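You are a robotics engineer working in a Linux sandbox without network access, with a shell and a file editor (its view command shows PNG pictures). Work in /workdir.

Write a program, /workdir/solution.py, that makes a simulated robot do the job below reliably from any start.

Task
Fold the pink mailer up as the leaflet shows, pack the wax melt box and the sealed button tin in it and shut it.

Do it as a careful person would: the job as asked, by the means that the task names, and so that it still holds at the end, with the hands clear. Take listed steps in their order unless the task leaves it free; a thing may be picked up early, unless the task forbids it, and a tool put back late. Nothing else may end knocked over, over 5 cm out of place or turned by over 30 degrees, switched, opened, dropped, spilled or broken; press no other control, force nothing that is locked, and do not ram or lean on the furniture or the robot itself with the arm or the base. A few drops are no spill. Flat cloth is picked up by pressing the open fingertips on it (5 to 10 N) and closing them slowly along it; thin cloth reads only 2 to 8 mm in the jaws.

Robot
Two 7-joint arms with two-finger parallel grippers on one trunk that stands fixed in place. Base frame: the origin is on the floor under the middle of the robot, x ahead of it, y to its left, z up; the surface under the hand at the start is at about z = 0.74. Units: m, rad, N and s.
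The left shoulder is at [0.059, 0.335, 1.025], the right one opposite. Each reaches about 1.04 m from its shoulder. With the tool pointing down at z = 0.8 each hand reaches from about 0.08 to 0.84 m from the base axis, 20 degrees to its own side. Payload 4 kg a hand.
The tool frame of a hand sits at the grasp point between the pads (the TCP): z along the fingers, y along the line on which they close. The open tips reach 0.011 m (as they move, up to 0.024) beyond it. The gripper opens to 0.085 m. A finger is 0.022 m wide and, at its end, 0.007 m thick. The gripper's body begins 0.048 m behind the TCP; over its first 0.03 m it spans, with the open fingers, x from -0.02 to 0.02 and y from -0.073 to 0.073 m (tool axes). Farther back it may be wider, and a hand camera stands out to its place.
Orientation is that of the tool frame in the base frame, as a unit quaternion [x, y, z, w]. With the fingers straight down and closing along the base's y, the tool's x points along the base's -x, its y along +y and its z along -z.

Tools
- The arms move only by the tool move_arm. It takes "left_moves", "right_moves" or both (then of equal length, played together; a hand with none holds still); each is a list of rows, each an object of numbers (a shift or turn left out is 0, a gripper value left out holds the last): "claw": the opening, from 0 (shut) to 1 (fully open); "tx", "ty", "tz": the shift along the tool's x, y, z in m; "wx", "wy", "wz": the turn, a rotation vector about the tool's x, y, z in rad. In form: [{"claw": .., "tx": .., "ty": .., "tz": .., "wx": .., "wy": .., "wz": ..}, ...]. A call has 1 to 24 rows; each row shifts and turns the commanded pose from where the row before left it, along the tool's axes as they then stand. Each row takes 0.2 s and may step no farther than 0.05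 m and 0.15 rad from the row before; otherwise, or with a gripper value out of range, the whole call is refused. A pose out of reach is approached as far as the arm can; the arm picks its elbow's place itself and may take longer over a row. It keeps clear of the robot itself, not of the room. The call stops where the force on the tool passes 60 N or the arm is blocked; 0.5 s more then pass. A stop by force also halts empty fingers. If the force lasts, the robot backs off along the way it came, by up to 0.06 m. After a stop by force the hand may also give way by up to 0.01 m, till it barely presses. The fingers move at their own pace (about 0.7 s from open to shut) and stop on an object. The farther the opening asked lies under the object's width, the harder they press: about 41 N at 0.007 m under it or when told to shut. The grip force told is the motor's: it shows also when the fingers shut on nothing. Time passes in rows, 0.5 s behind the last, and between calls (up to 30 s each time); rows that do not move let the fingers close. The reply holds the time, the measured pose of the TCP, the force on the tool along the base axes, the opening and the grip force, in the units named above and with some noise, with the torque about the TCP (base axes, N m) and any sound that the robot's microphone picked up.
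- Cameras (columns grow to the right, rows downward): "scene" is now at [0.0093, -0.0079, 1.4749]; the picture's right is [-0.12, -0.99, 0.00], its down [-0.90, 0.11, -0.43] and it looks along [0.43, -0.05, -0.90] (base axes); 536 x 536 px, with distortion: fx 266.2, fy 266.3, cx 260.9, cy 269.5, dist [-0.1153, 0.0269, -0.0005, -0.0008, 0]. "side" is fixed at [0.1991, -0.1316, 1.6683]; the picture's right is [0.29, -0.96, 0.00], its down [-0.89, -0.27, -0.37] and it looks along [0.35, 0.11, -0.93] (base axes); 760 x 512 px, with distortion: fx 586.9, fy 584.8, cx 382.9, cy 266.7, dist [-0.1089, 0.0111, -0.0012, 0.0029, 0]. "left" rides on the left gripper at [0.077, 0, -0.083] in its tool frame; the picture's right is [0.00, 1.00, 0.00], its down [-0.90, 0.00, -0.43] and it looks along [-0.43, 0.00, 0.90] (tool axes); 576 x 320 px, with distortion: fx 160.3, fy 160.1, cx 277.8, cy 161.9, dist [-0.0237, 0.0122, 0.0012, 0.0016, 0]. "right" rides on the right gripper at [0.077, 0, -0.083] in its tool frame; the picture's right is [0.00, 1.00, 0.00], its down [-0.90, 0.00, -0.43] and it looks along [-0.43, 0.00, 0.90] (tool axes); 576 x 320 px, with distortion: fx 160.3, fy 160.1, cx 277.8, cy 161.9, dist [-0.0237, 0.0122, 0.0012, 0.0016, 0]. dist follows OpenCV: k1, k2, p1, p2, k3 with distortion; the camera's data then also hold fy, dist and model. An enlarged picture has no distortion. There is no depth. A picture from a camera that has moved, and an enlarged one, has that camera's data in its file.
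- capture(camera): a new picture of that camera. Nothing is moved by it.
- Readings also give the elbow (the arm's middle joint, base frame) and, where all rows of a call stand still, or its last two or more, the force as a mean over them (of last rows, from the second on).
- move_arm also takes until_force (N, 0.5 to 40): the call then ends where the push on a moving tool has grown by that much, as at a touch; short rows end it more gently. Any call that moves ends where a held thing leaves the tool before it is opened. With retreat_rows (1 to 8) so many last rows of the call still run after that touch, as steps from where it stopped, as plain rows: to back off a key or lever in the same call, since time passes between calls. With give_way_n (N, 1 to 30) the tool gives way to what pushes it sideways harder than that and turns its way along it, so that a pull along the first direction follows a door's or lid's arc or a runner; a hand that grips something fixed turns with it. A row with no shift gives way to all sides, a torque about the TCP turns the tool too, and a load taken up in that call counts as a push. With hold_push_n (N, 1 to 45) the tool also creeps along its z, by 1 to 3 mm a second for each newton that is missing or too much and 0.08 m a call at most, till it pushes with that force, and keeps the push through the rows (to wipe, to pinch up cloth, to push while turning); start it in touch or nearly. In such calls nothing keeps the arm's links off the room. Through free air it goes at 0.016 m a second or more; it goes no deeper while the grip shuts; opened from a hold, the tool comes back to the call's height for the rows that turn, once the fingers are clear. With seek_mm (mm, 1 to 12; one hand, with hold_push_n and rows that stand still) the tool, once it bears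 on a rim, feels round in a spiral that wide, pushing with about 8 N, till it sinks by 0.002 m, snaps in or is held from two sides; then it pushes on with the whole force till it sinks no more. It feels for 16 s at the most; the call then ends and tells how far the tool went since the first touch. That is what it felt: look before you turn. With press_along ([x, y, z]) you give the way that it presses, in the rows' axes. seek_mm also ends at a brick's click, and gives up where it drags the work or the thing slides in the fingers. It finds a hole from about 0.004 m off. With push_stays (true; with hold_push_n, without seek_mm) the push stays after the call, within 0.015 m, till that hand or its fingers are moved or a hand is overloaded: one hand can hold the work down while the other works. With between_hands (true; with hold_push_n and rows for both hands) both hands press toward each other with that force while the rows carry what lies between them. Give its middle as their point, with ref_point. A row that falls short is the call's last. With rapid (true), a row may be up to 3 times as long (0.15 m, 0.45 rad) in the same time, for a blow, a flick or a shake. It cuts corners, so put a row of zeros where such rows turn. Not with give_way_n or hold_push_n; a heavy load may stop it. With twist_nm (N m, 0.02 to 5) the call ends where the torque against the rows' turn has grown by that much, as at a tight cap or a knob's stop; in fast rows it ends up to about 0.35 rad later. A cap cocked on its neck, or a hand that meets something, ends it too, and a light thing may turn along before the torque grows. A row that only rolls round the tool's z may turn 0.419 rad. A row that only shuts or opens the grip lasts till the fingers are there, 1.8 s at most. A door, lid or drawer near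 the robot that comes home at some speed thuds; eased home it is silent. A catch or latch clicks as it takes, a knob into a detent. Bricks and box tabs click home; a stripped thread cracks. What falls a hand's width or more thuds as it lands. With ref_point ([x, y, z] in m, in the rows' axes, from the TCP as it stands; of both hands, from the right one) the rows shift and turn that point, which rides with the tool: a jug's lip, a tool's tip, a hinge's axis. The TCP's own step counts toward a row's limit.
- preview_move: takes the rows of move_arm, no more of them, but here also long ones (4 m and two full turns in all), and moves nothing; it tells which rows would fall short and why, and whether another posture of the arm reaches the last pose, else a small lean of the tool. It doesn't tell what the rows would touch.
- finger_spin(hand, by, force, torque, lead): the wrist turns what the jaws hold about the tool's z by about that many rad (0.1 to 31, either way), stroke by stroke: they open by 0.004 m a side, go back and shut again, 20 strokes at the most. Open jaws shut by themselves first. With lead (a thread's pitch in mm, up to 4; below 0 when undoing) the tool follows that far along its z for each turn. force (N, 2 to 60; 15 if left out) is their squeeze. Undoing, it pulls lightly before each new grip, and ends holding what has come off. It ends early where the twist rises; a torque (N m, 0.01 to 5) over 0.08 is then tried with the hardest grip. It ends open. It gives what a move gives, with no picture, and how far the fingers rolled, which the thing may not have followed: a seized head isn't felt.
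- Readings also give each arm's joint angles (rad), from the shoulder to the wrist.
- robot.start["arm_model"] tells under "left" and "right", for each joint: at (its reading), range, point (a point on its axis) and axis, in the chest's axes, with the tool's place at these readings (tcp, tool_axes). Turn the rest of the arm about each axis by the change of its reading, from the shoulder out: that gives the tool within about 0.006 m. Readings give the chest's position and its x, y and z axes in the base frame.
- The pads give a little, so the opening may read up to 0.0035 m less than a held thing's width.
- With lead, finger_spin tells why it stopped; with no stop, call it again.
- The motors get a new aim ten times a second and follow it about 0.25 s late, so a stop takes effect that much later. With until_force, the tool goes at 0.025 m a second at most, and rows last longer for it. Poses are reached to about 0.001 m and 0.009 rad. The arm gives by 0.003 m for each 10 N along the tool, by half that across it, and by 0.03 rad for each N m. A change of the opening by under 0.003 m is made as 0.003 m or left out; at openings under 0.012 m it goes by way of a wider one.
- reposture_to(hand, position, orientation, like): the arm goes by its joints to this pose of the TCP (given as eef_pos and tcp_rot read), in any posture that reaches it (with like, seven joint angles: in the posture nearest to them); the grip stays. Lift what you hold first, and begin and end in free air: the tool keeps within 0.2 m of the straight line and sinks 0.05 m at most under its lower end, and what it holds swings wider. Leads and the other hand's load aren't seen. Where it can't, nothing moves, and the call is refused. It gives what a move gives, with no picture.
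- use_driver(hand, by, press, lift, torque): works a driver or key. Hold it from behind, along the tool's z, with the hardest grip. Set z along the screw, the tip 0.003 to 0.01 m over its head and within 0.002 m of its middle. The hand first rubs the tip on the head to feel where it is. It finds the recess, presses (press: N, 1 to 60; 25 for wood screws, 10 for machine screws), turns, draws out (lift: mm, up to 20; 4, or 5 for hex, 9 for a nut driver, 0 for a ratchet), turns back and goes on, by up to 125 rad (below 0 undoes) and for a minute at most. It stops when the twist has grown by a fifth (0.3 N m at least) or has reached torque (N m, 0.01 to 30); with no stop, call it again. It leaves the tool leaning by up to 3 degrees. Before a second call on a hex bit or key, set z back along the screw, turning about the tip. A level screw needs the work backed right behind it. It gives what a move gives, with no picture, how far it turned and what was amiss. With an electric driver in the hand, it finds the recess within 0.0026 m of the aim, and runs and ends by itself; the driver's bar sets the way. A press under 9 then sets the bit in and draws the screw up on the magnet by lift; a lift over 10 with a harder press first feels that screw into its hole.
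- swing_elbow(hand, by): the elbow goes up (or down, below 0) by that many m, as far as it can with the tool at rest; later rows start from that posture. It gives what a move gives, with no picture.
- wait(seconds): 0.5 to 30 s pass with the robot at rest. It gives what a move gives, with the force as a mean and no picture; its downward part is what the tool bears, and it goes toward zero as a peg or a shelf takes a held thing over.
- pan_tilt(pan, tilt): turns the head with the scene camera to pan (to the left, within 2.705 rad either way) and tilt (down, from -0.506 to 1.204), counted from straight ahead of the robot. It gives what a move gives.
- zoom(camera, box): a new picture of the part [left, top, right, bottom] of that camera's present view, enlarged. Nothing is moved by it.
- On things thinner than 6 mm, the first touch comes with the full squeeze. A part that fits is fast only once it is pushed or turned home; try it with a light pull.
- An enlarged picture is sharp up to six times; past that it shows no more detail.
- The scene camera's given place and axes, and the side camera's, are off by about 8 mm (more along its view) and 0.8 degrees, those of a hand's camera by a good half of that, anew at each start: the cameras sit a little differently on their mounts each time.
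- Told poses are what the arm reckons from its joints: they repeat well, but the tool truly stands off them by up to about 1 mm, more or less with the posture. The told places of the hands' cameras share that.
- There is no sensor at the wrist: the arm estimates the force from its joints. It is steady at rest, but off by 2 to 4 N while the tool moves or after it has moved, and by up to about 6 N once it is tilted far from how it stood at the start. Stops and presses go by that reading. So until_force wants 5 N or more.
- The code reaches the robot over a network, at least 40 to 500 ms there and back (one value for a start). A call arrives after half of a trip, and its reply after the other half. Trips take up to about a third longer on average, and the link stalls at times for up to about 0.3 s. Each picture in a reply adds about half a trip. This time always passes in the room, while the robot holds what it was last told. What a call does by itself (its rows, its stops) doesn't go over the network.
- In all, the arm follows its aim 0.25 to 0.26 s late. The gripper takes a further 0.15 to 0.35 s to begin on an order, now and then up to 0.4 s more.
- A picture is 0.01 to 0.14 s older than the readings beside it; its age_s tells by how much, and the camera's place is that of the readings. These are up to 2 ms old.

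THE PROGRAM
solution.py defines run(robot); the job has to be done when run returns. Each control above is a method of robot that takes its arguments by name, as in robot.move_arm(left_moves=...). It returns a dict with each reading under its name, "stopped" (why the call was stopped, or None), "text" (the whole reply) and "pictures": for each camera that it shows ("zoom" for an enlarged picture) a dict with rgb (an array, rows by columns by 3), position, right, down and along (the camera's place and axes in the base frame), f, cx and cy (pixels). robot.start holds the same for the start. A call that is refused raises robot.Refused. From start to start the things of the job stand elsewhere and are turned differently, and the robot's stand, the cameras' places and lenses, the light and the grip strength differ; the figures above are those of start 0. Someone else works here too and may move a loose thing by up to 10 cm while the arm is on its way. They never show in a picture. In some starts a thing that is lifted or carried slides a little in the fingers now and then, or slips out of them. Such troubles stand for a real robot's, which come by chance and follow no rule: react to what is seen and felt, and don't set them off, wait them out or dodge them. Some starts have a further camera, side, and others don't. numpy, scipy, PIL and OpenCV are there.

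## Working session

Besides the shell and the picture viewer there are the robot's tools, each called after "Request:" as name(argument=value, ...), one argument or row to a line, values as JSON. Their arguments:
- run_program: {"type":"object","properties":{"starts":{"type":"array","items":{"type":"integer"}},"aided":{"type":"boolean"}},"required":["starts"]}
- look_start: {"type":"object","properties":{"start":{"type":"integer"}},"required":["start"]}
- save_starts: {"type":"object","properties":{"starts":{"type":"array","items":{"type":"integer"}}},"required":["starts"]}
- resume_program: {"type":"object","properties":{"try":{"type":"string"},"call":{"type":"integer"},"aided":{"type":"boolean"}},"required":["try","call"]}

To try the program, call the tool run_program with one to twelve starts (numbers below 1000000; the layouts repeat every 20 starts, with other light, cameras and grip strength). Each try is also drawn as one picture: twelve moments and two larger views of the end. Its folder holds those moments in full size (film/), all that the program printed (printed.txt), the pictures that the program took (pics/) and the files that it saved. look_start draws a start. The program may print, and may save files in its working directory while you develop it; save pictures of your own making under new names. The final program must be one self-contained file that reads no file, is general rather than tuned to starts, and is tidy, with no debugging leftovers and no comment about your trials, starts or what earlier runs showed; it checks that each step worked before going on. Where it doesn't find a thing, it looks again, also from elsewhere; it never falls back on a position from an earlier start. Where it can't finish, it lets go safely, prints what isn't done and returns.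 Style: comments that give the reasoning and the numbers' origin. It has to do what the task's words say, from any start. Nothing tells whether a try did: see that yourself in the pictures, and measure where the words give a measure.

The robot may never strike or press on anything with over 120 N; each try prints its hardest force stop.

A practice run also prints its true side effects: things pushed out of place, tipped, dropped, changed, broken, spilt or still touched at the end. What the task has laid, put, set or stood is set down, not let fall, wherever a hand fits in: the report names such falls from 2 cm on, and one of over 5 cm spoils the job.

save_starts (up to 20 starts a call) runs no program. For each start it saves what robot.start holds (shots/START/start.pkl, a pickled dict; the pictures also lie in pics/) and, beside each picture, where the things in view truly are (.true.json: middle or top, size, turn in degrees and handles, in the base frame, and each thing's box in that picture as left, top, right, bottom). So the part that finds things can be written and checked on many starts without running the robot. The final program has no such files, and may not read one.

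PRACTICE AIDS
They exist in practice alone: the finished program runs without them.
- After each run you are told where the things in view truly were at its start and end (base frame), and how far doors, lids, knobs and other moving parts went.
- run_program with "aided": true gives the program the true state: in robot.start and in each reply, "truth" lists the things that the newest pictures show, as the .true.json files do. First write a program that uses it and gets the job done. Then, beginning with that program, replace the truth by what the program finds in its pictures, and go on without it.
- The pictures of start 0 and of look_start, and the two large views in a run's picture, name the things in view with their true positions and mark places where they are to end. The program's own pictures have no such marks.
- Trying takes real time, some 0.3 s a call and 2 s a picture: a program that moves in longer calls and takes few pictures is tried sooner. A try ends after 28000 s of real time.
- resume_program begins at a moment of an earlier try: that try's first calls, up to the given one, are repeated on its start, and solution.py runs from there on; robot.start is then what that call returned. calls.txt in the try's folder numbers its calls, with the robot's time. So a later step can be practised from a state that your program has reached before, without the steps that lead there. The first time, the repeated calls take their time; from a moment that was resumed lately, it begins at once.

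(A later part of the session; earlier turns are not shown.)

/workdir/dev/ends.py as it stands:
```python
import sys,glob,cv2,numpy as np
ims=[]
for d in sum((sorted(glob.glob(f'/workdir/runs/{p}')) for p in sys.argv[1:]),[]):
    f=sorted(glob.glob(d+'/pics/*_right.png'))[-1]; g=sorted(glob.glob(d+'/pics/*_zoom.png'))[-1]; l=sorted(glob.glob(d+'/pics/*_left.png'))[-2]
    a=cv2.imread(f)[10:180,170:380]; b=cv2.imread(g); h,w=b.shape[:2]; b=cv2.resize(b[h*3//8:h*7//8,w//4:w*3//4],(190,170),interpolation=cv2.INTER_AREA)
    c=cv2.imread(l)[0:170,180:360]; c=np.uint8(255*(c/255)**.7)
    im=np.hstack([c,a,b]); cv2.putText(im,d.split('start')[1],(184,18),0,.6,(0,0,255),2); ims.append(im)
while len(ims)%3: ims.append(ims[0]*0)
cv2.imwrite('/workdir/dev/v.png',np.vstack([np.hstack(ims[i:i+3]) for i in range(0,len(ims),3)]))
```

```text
truly, parts that move: pink mailer right lid wing turns from 90 (shut) to 0 (open) degrees: 0 at the start, -5.1 to 172 on the way, 91.2 at the end; pink mailer left inner wall turns from 90 (shut) to 0 (open) degrees: 0 at the start, 0 to 99.3 on the way, 86.3 at the end; pink mailer left wall top turns from 90 (shut) to 0 (open) degrees: 0 at the start, 0 to 99.4 on the way, 93.2 at the end; pink mailer right back ear turns from 90 (shut) to 0 (open) degrees: 0 at the start, -72.9 to 169 on the way, 89.5 at the end; pink mailer left outer wall turns from 90 (shut) to 0 (open) degrees: -0 at the start, -0 to 90.4 on the way, 89.6 at the end; pink mailer left front ear turns from 90 (shut) to 0 (open) degrees: -0 at the start, -7.5 to 165.5 on the way, 89.5 at the end; pink mailer left back ear turns from 90 (shut) to 0 (open) degrees: 0 at the start, -40.5 to 172 on the way, 89.5 at the end; pink mailer lid turns from 90 (shut) to 0 (open) degrees: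 -0 at the start, -59.3 to 91.4 on the way, 91.4 at the end
The mailer is folded, packed and shut.

start 30618: the program ran to its end; ended at 676 s after 325 calls; force stops 0; side effects: none; picture: runs/078_start30618/film.png
truly, at the start (base frame, m): pink mailer middle [0.457, 0.015, 0.741], turned -83.0 degrees; wax melt box middle [0.66, 0.242, 0.748], turned -19.0 degrees; pink mailer inside top [0.461, 0.015, 0.743], turned -83.0 degrees; sealed button tin middle [0.617, -0.223, 0.748], turned -36.0 degrees; pink mailer left inner wall middle [0.432, 0.21, 0.741], turned to 0.0 degrees (shut 90.0, open 0.0); pink mailer left wall top middle [0.436, 0.175, 0.741], turned to 0.0 degrees (shut 90.0, open 0.0); pink mailer left back ear middle [0.525, 0.137, 0.741], turned to 0.0 degrees (shut 90.0, open 0.0); pink mailer left outer wall middle [0.441, 0.14, 0.741], turned to -0.0 degrees (shut 90.0, open 0.0); pink mailer left lid wing middle [0.61, 0.141, 0.741], turned to 0.0 degrees (shut 90.0, open 0.0); blue daisy blotter middle [0.512, 0.412, 0.754], turned -90.0 degrees; pink mailer left front ear middle [0.36, 0.116, 0.741], turned to -0.0 degrees (shut 90.0, open 0.0); corrugated card layer middle [0.429, 0.412, 0.754], turned -90.0 degrees; ribbed drying rack middle [0.47, 0.412, 0.746], turned -90.0 degrees; corrugated card layer middle [0.595, 0.412, 0.754], turned -90.0 degrees; pink mailer right wall top middle [0.477, -0.146, 0.741], turned to 0.0 degrees (shut 90.0, open 0.0); pink mailer back wall middle [0.541, 0.026, 0.741], turned to -0.0 degrees (shut 90.0, open 0.0)
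truly, at the end (base frame, m): pink mailer middle [0.452, 0.0, 0.741], turned -91.0 degrees; wax melt box middle [0.454, 0.041, 0.751], turned 180.0 degrees; pink mailer inside top [0.456, 0.0, 0.743], turned -91.0 degrees; sealed button tin middle [0.453, -0.019, 0.751], turned -18.0 degrees; corrugated card layer middle [0.429, 0.412, 0.754], turned -90.0 degrees; pink viola blotter middle [0.346, 0.412, 0.754], turned -90.0 degrees; ribbed drying rack middle [0.47, 0.412, 0.746], turned -90.0 degrees; blue daisy blotter middle [0.512, 0.412, 0.754], turned -90.0 degrees; corrugated card layer middle [0.595, 0.412, 0.754], turned -90.0 degrees; pink mailer right wall top middle [0.451, -0.09, 0.806], turned to 92.9 degrees (shut 90.0, open 0.0); pink mailer left wall top middle [0.453, 0.09, 0.806], turned to 91.8 degrees (shut 90.0, open 0.0); brass v letter middle [0.59, -0.527, 0.754], turned -90.0 degrees; flower press base middle [0.492, 0.62, 0.772], turned -90.0 degrees; brass wing nut middle [0.598, 0.548, 0.757], turned -90.0 degrees; pink mailer left front ear middle [0.423, 0.091, 0.773], turned to 89.5 degrees (shut 90.0, open 0.0); pink mailer right front ear middle [0.421, -0.09, 0.773], turned to 89.5 degrees (shut 90.0, open 0.0)
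truly, parts that move: pink mailer left inner wall turns from 90 (shut) to 0 (open) degrees: 0 at the start, 0 to 99 on the way, 87.5 at the end; pink mailer left wall top turns from 90 (shut) to 0 (open) degrees: 0 at the start, 0 to 99.2 on the way, 91.8 at the end; pink mailer left back ear turns from 90 (shut) to 0 (open) degrees: 0 at the start, -36.7 to 166.2 on the way, 89.5 at the end; pink mailer left outer wall turns from 90 (shut) to 0 (open) degrees: -0 at the start, -0.1 to 90.4 on the way, 89.6 at the end; pink mailer left lid wing turns from 90 (shut) to 0 (open) degrees: 0 at the start, 0 to 172 on the way, 91.1 at the end; pink mailer left front ear turns from 90 (shut) to 0 (open) degrees: -0 at the start, -7.2 to 171.2 on the way, 89.5 at the end; pink mailer right wall top turns from 90 (shut) to 0 (open) degrees: 0 at the start, 0 to 99.5 on the way, 92.9 at the end; pink mailer back wall turns from 90 (shut) to 0 (open) degrees: -0 at the start, -0.4 to 159.2 on the way, 91.2 at the end
The mailer is folded, packed and shut.

start 30719: the program ran to its end; ended at 709 s after 366 calls; force stops 0; side effects: none; picture: runs/078_start30719/film.png
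truly, at the start (base frame, m): pink mailer middle [0.409, 0.027, 0.741], turned -87.0 degrees; wax melt box middle [0.651, 0.19, 0.748], turned -160.0 degrees; pink mailer inside top [0.413, 0.027, 0.743], turned -87.0 degrees; sealed button tin middle [0.527, -0.171, 0.748], turned -35.0 degrees; pink mailer right back ear middle [0.499, -0.081, 0.741], turned to 0.0 degrees (shut 90.0, open 0.0); pink mailer right lid wing middle [0.583, -0.07, 0.741], turned to 0.0 degrees (shut 90.0, open 0.0); pink mailer right wall top middle [0.418, -0.135, 0.741], turned to 0.0 degrees (shut 90.0, open 0.0); pink mailer right inner wall middle [0.42, -0.17, 0.741], turned to 0.0 degrees (shut 90.0, open 0.0); pink mailer right outer wall middle [0.416, -0.099, 0.741], turned to -0.0 degrees (shut 90.0, open 0.0); pink mailer back wall middle [0.494, 0.032, 0.741], turned to -0.0 degrees (shut 90.0, open 0.0); pink mailer lid middle [0.577, 0.036, 0.741], turned to -0.0 degrees (shut 90.0, open 0.0); pink mailer right front ear middle [0.332, -0.09, 0.741], turned to -0.0 degrees (shut 90.0, open 0.0); pink mailer left wall top middle [0.4, 0.189, 0.741], turned to 0.0 degrees (shut 90.0, open 0.0); pink mailer left outer wall middle [0.402, 0.153, 0.741], turned to -0.0 degrees (shut 90.0, open 0.0); pink mailer tuck flap middle [0.657, 0.04, 0.741], turned to -0.0 degrees (shut 90.0, open 0.0); pink mailer left inner wall middle [0.398, 0.224, 0.741], turned to 0.0 degrees (shut 90.0, open 0.0)
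truly, at the end (base frame, m): pink mailer middle [0.454, 0.001, 0.741], turned -90.0 degrees; wax melt box middle [0.455, 0.035, 0.751], turned 179.0 degrees; pink mailer inside top [0.458, 0.001, 0.743], turned -90.0 degrees; sealed button tin middle [0.454, -0.018, 0.751], turned -32.0 degrees; pink viola blotter middle [0.346, 0.412, 0.754], turned -90.0 degrees; corrugated card layer middle [0.429, 0.412, 0.754], turned -90.0 degrees; ribbed drying rack middle [0.471, 0.412, 0.746], turned -90.0 degrees; blue daisy blotter middle [0.512, 0.412, 0.754], turned -90.0 degrees; corrugated card layer middle [0.595, 0.412, 0.754], turned -90.0 degrees; pink mailer left wall top middle [0.454, 0.091, 0.806], turned to 91.8 degrees (shut 90.0, open 0.0); pink mailer right wall top middle [0.453, -0.089, 0.806], turned to 92.9 degrees (shut 90.0, open 0.0); brass v letter middle [0.59, -0.527, 0.754], turned -90.0 degrees; flower press base middle [0.492, 0.62, 0.772], turned -90.0 degrees; brass wing nut middle [0.598, 0.548, 0.757], turned -90.0 degrees; pink mailer left front ear middle [0.424, 0.091, 0.773], turned to 89.5 degrees (shut 90.0, open 0.0); pink mailer left outer wall middle [0.454, 0.094, 0.774], turned to 89.6 degrees (shut 90.0, open 0.0)
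truly, parts that move: pink mailer right back ear turns from 90 (shut) to 0 (open) degrees: 0 at the start, -69.6 to 170.7 on the way, 89.5 at the end; pink mailer right lid wing turns from 90 (shut) to 0 (open) degrees: 0 at the start, -7.4 to 172 on the way, 91 at the end; pink mailer right wall top turns from 90 (shut) to 0 (open) degrees: 0 at the start, 0 to 99.2 on the way, 92.9 at the end; pink mailer right inner wall turns from 90 (shut) to 0 (open) degrees: 0 at the start, 0 to 101.7 on the way, 86.5 at the end; pink mailer right outer wall turns from 90 (shut) to 0 (open) degrees: -0 at the start, -0 to 90.4 on the way, 89.6 at the end; pink mailer back wall turns from 90 (shut) to 0 (open) degrees: -0 at the start, -0.4 to 159.7 on the way, 91.2 at the end; pink mailer lid turns from 90 (shut) to 0 (open) degrees: -0 at the start, -58.5 to 91.4 on the way, 91.4 at the end; pink mailer right front ear turns from 90 (shut) to 0 (open) degrees: -0 at the start, -4.8 to 166.3 on the way, 89.5 at the end
pack the wax melt box: it slipped out of the fingers
The mailer is folded, packed and shut.

start 30800: the program ran to its end; ended at 767 s after 335 calls; force stops 0; side effects: none; picture: runs/078_start30800/film.png
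truly, at the start (base frame, m): pink mailer middle [0.445, -0.039, 0.741], turned -104.0 degrees; wax melt box middle [0.638, 0.145, 0.748], turned -112.0 degrees; pink mailer inside top [0.449, -0.04, 0.743], turned -104.0 degrees; sealed button tin middle [0.598, -0.323, 0.748], turned -141.0 degrees; pink mailer right lid wing middle [0.584, -0.182, 0.741], turned to 0.0 degrees (shut 90.0, open 0.0); pink mailer right back ear middle [0.5, -0.169, 0.741], turned to 0.0 degrees (shut 90.0, open 0.0); pink mailer right inner wall middle [0.399, -0.231, 0.741], turned to 0.0 degrees (shut 90.0, open 0.0); pink mailer left outer wall middle [0.475, 0.083, 0.741], turned to -0.0 degrees (shut 90.0, open 0.0); pink mailer left wall top middle [0.484, 0.118, 0.741], turned to 0.0 degrees (shut 90.0, open 0.0); pink mailer left front ear middle [0.391, 0.09, 0.741], turned to -0.0 degrees (shut 90.0, open 0.0); pink mailer left inner wall middle [0.492, 0.152, 0.741], turned to 0.0 degrees (shut 90.0, open 0.0); pink mailer right wall top middle [0.407, -0.196, 0.741], turned to 0.0 degrees (shut 90.0, open 0.0); pink mailer right outer wall middle [0.416, -0.162, 0.741], turned to -0.0 degrees (shut 90.0, open 0.0); pink mailer left back ear middle [0.553, 0.051, 0.741], turned to 0.0 degrees (shut 90.0, open 0.0); pink mailer front wall middle [0.363, -0.019, 0.741], turned to 0.0 degrees (shut 90.0, open 0.0); pink mailer back wall middle [0.528, -0.059, 0.741], turned to -0.0 degrees (shut 90.0, open 0.0)
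truly, at the end (base frame, m): pink mailer middle [0.453, 0.001, 0.741], turned -90.0 degrees; wax melt box middle [0.449, 0.044, 0.751], turned 1.0 degrees; pink mailer inside top [0.457, 0.001, 0.743], turned -90.0 degrees; sealed button tin middle [0.452, -0.018, 0.751], turned -113.0 degrees; pink viola blotter middle [0.346, 0.362, 0.754], turned -90.0 degrees; corrugated card layer middle [0.429, 0.362, 0.754], turned -90.0 degrees; ribbed drying rack middle [0.471, 0.362, 0.746], turned -90.0 degrees; blue daisy blotter middle [0.512, 0.362, 0.754], turned -90.0 degrees; corrugated card layer middle [0.595, 0.362, 0.754], turned -90.0 degrees; flower press base middle [0.492, 0.57, 0.772], turned -90.0 degrees; brass wing nut middle [0.598, 0.498, 0.757], turned -90.0 degrees; pink mailer left wall top middle [0.453, 0.092, 0.806], turned to 92.9 degrees (shut 90.0, open 0.0); pink mailer right wall top middle [0.453, -0.089, 0.806], turned to 92.9 degrees (shut 90.0, open 0.0); steel washer middle [0.598, 0.545, 0.756], turned -90.0 degrees; pink mailer left front ear middle [0.423, 0.092, 0.773], turned to 89.5 degrees (shut 90.0, open 0.0); pink mailer left outer wall middle [0.453, 0.095, 0.774], turned to 89.6 degrees (shut 90.0, open 0.0)
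truly, parts that move: pink mailer right lid wing turns from 90 (shut) to 0 (open) degrees: 0 at the start, -6.4 to 172 on the way, 91.8 at the end; pink mailer right back ear turns from 90 (shut) to 0 (open) degrees: 0 at the start, -68.1 to 168.4 on the way, 89.5 at the end; pink mailer right inner wall turns from 90 (shut) to 0 (open) degrees: 0 at the start, 0 to 107.5 on the way, 86.5 at the end; pink mailer left outer wall turns from 90 (shut) to 0 (open) degrees: -0 at the start, -0 to 90.4 on the way, 89.6 at the end; pink mailer left wall top turns from 90 (shut) to 0 (open) degrees: 0 at the start, 0 to 99.2 on the way, 92.9 at the end; pink mailer left front ear turns from 90 (shut) to 0 (open) degrees: -0 at the start, -7 to 169.9 on the way, 89.5 at the end; pink mailer left inner wall turns from 90 (shut) to 0 (open) degrees: 0 at the start, 0 to 99.1 on the way, 86.4 at the end; pink mailer right wall top turns from 90 (shut) to 0 (open) degrees: 0 at the start, 0 to 99.4 on the way, 92.9 at the end
The mailer is folded, packed and shut.

start 30906: the program ran to its end; ended at 714 s after 349 calls; force stops 0; side effects: none; picture: runs/078_start30906/film.png
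truly, at the start (base frame, m): pink mailer middle [0.438, 0.03, 0.741], turned -75.0 degrees; wax melt box middle [0.508, 0.25, 0.748], turned -140.0 degrees; pink mailer inside top [0.442, 0.031, 0.743], turned -75.0 degrees; sealed button tin middle [0.485, -0.26, 0.748], turned 30.0 degrees; pink mailer right inner wall middle [0.489, -0.16, 0.741], turned to 0.0 degrees (shut 90.0, open 0.0); pink mailer right wall top middle [0.48, -0.126, 0.741], turned to 0.0 degrees (shut 90.0, open 0.0); pink mailer left back ear middle [0.489, 0.161, 0.741], turned to 0.0 degrees (shut 90.0, open 0.0); pink mailer right outer wall middle [0.471, -0.091, 0.741], turned to -0.0 degrees (shut 90.0, open 0.0); pink mailer left lid wing middle [0.572, 0.176, 0.741], turned to 0.0 degrees (shut 90.0, open 0.0); pink mailer right back ear middle [0.548, -0.057, 0.741], turned to 0.0 degrees (shut 90.0, open 0.0); pink mailer left outer wall middle [0.405, 0.152, 0.741], turned to -0.0 degrees (shut 90.0, open 0.0); pink mailer left wall top middle [0.395, 0.186, 0.741], turned to 0.0 degrees (shut 90.0, open 0.0); pink mailer right front ear middle [0.387, -0.101, 0.741], turned to -0.0 degrees (shut 90.0, open 0.0); pink mailer left inner wall middle [0.386, 0.22, 0.741], turned to 0.0 degrees (shut 90.0, open 0.0); pink mailer back wall middle [0.52, 0.052, 0.741], turned to -0.0 degrees (shut 90.0, open 0.0); pink mailer lid middle [0.6, 0.074, 0.741], turned to -0.0 degrees (shut 90.0, open 0.0)
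truly, at the end (base frame, m): pink mailer middle [0.454, -0.001, 0.741], turned -91.0 degrees; wax melt box middle [0.455, 0.034, 0.751], turned 179.0 degrees; pink mailer inside top [0.458, -0.001, 0.743], turned -91.0 degrees; sealed button tin middle [0.454, -0.02, 0.751], turned 43.0 degrees; pink viola blotter middle [0.346, 0.412, 0.754], turned -90.0 degrees; corrugated card layer middle [0.429, 0.412, 0.754], turned -90.0 degrees; ribbed drying rack middle [0.471, 0.412, 0.746], turned -90.0 degrees; blue daisy blotter middle [0.512, 0.412, 0.754], turned -90.0 degrees; corrugated card layer middle [0.595, 0.412, 0.754], turned -90.0 degrees; pink mailer right wall top middle [0.453, -0.091, 0.806], turned to 93.0 degrees (shut 90.0, open 0.0); pink mailer left wall top middle [0.455, 0.09, 0.806], turned to 92.8 degrees (shut 90.0, open 0.0); brass v letter middle [0.59, -0.527, 0.754], turned -90.0 degrees; flower press base middle [0.492, 0.62, 0.772], turned -90.0 degrees; brass wing nut middle [0.598, 0.548, 0.757], turned -90.0 degrees; pink mailer right front ear middle [0.423, -0.09, 0.773], turned to 89.5 degrees (shut 90.0, open 0.0); pink mailer left front ear middle [0.425, 0.09, 0.773], turned to 89.5 degrees (shut 90.0, open 0.0)
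truly, parts that move: pink mailer right inner wall turns from 90 (shut) to 0 (open) degrees: 0 at the start, 0 to 102 on the way, 86.4 at the end; pink mailer right wall top turns from 90 (shut) to 0 (open) degrees: 0 at the start, 0 to 99.3 on the way, 93 at the end; pink mailer left back ear turns from 90 (shut) to 0 (open) degrees: 0 at the start, -40.8 to 168.8 on the way, 89.5 at the end; pink mailer right outer wall turns from 90 (shut) to 0 (open) degrees: -0 at the start, -0 to 90.4 on the way, 89.6 at the end; pink mailer left lid wing turns from 90 (shut) to 0 (open) degrees: 0 at the start, 0 to 172 on the way, 91.2 at the end; pink mailer right back ear turns from 90 (shut) to 0 (open) degrees: 0 at the start, -73.6 to 170.1 on the way, 89.5 at the end; pink mailer left outer wall turns from 90 (shut) to 0 (open) degrees: -0 at the start, -0.1 to 90.4 on the way, 89.6 at the end; pink mailer left wall top turns from 90 (shut) to 0 (open) degrees: 0 at the start, 0 to 99.2 on the way, 92.8 at the end
The mailer is folded, packed and shut.

start 31015: the program ran to its end; ended at 687 s after 328 calls; force stops 0; side effects: none; picture: runs/078_start31015/film.png
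truly, at the start (base frame, m): pink mailer middle [0.528, 0.031, 0.741], turned -115.0 degrees; wax melt box middle [0.72, 0.203, 0.748], turned -75.0 degrees; pink mailer inside top [0.532, 0.03, 0.743], turned -115.0 degrees; sealed button tin middle [0.621, -0.288, 0.748], turned 56.0 degrees; corrugated card layer middle [0.479, 0.362, 0.754], turned -90.0 degrees; pink mailer left front ear middle [0.5, 0.169, 0.741], turned to -0.0 degrees (shut 90.0, open 0.0); ribbed drying rack middle [0.521, 0.362, 0.746], turned -90.0 degrees; blue daisy blotter middle [0.562, 0.362, 0.754], turned -90.0 degrees; pink viola blotter middle [0.396, 0.362, 0.754], turned -90.0 degrees; pink mailer right inner wall middle [0.444, -0.147, 0.741], turned to 0.0 degrees (shut 90.0, open 0.0); pink mailer right wall top middle [0.459, -0.115, 0.741], turned to 0.0 degrees (shut 90.0, open 0.0); pink mailer left inner wall middle [0.612, 0.21, 0.741], turned to 0.0 degrees (shut 90.0, open 0.0); pink mailer left wall top middle [0.597, 0.178, 0.741], turned to 0.0 degrees (shut 90.0, open 0.0); pink mailer left outer wall middle [0.582, 0.145, 0.741], turned to -0.0 degrees (shut 90.0, open 0.0); pink mailer right back ear middle [0.556, -0.106, 0.741], turned to 0.0 degrees (shut 90.0, open 0.0); pink mailer right outer wall middle [0.475, -0.083, 0.741], turned to -0.0 degrees (shut 90.0, open 0.0)
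truly, at the end (base frame, m): pink mailer middle [0.452, 0.002, 0.741], turned -90.0 degrees; wax melt box middle [0.454, 0.043, 0.751], turned -180.0 degrees; pink mailer inside top [0.456, 0.002, 0.743], turned -90.0 degrees; sealed button tin middle [0.452, -0.019, 0.751], turned 81.0 degrees; pink viola blotter middle [0.396, 0.362, 0.754], turned -90.0 degrees; corrugated card layer middle [0.479, 0.362, 0.754], turned -90.0 degrees; ribbed drying rack middle [0.521, 0.362, 0.746], turned -90.0 degrees; blue daisy blotter middle [0.562, 0.362, 0.754], turned -90.0 degrees; pink mailer left wall top middle [0.452, 0.092, 0.806], turned to 92.0 degrees (shut 90.0, open 0.0); pink mailer right wall top middle [0.452, -0.088, 0.806], turned to 92.9 degrees (shut 90.0, open 0.0); flower press base middle [0.542, 0.57, 0.772], turned -90.0 degrees; corrugated card layer middle [0.645, 0.362, 0.754], turned -90.0 degrees; pink mailer left front ear middle [0.422, 0.092, 0.773], turned to 89.5 degrees (shut 90.0, open 0.0); pink mailer left outer wall middle [0.452, 0.096, 0.774], turned to 89.6 degrees (shut 90.0, open 0.0); pink mailer right front ear middle [0.423, -0.088, 0.773], turned to 89.5 degrees (shut 90.0, open 0.0); pink mailer right outer wall middle [0.452, -0.091, 0.774], turned to 89.6 degrees (shut 90.0, open 0.0)
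truly, parts that move: pink mailer left front ear turns from 90 (shut) to 0 (open) degrees: -0 at the start, -2.9 to 168.7 on the way, 89.5 at the end; pink mailer right inner wall turns from 90 (shut) to 0 (open) degrees: 0 at the start, 0 to 100 on the way, 86.5 at the end; pink mailer right wall top turns from 90 (shut) to 0 (open) degrees: 0 at the start, 0 to 99.4 on the way, 92.9 at the end; pink mailer left inner wall turns from 90 (shut) to 0 (open) degrees: 0 at the start, 0 to 110.5 on the way, 87.4 at the end; pink mailer left wall top turns from 90 (shut) to 0 (open) degrees: 0 at the start, 0 to 99.5 on the way, 92 at the end; pink mailer left outer wall turns from 90 (shut) to 0 (open) degrees: -0 at the start, -0.8 to 90.4 on the way, 89.6 at the end; pink mailer right back ear turns from 90 (shut) to 0 (open) degrees: 0 at the start, -76.2 to 172 on the way, 89.5 at the end; pink mailer right outer wall turns from 90 (shut) to 0 (open) degrees: -0 at the start, -0 to 90.4 on the way, 89.6 at the end
The mailer is folded, packed and shut.

start 31102: the program ran to its end; ended at 693 s after 329 calls; force stops 0; side effects: none; picture: runs/078_start31102/film.png
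truly, at the start (base frame, m): pink mailer middle [0.449, 0.051, 0.741], turned -105.0 degrees; wax melt box middle [0.614, 0.274, 0.748], turned 165.0 degrees; pink mailer inside top [0.453, 0.05, 0.743], turned -105.0 degrees; sealed button tin middle [0.666, -0.203, 0.748], turned -160.0 degrees; pink mailer left wall top middle [0.492, 0.207, 0.741], turned to 0.0 degrees (shut 90.0, open 0.0); pink mailer left inner wall middle [0.502, 0.241, 0.741], turned to 0.0 degrees (shut 90.0, open 0.0); pink mailer left outer wall middle [0.483, 0.173, 0.741], turned to -0.0 degrees (shut 90.0, open 0.0); pink mailer left back ear middle [0.56, 0.138, 0.741], turned to 0.0 degrees (shut 90.0, open 0.0); pink mailer left front ear middle [0.399, 0.182, 0.741], turned to -0.0 degrees (shut 90.0, open 0.0); pink mailer right inner wall middle [0.397, -0.139, 0.741], turned to 0.0 degrees (shut 90.0, open 0.0); pink mailer right wall top middle [0.406, -0.105, 0.741], turned to 0.0 degrees (shut 90.0, open 0.0); pink mailer left lid wing middle [0.64, 0.108, 0.741], turned to 0.0 degrees (shut 90.0, open 0.0); pink mailer right outer wall middle [0.416, -0.07, 0.741], turned to -0.0 degrees (shut 90.0, open 0.0); pink mailer back wall middle [0.531, 0.029, 0.741], turned to -0.0 degrees (shut 90.0, open 0.0); pink mailer right back ear middle [0.5, -0.08, 0.741], turned to 0.0 degrees (shut 90.0, open 0.0); pink mailer front wall middle [0.368, 0.074, 0.741], turned to -0.0 degrees (shut 90.0, open 0.0)
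truly, at the end (base frame, m): pink mailer middle [0.456, 0.002, 0.741], turned -90.0 degrees; wax melt box middle [0.453, 0.044, 0.751], turned 1.0 degrees; pink mailer inside top [0.46, 0.002, 0.743], turned -90.0 degrees; sealed button tin middle [0.455, -0.017, 0.751], turned -142.0 degrees; pink viola blotter middle [0.396, 0.512, 0.754], turned -90.0 degrees; corrugated card layer middle [0.479, 0.512, 0.754], turned -90.0 degrees; ribbed drying rack middle [0.52, 0.512, 0.746], turned -90.0 degrees; blue daisy blotter middle [0.562, 0.512, 0.754], turned -90.0 degrees; pink mailer left wall top middle [0.456, 0.092, 0.806], turned to 91.3 degrees (shut 90.0, open 0.0); pink mailer right wall top middle [0.457, -0.088, 0.806], turned to 92.9 degrees (shut 90.0, open 0.0); brass v letter middle [0.64, -0.427, 0.754], turned -90.0 degrees; brass k letter middle [0.64, -0.477, 0.754], turned -90.0 degrees; pink mailer left front ear middle [0.426, 0.092, 0.773], turned to 89.5 degrees (shut 90.0, open 0.0); pink mailer left outer wall middle [0.456, 0.096, 0.774], turned to 89.6 degrees (shut 90.0, open 0.0); pink mailer right front ear middle [0.427, -0.088, 0.773], turned to 89.5 degrees (shut 90.0, open 0.0); pink mailer right outer wall middle [0.457, -0.091, 0.774], turned to 89.6 degrees (shut 90.0, open 0.0)
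truly, parts that move: pink mailer left wall top turns from 90 (shut) to 0 (open) degrees: 0 at the start, 0 to 99.4 on the way, 91.3 at the end; pink mailer left inner wall turns from 90 (shut) to 0 (open) degrees: 0 at the start, 0 to 106.4 on the way, 88.1 at the end; pink mailer left outer wall turns from 90 (shut) to 0 (open) degrees: -0 at the start, -1.1 to 90.4 on the way, 89.6 at the end; pink mailer left back ear turns from 90 (shut) to 0 (open) degrees: 0 at the start, -40.7 to 166.1 on the way, 89.5 at the end; pink mailer left front ear turns from 90 (shut) to 0 (open) degrees: -0 at the start, -4.6 to 171.3 on the way, 89.5 at the end; pink mailer right inner wall turns from 90 (shut) to 0 (open) degrees: 0 at the start, 0 to 99.4 on the way, 86.4 at the end; pink mailer right wall top turns from 90 (shut) to 0 (open) degrees: 0 at the start, 0 to 99.3 on the way, 92.9 at the end; pink mailer left lid wing turns from 90 (shut) to 0 (open) degrees: 0 at the start, 0 to 172 on the way, 89.9 at the end
The mailer is folded, packed and shut.
```

```bash
cd /workdir && python3 dev/ends.py '078_*' && ls -la dev/v.png
```

```text
-rw-r--r-- 1 agent agent 1814241 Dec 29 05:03 dev/v.png
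```

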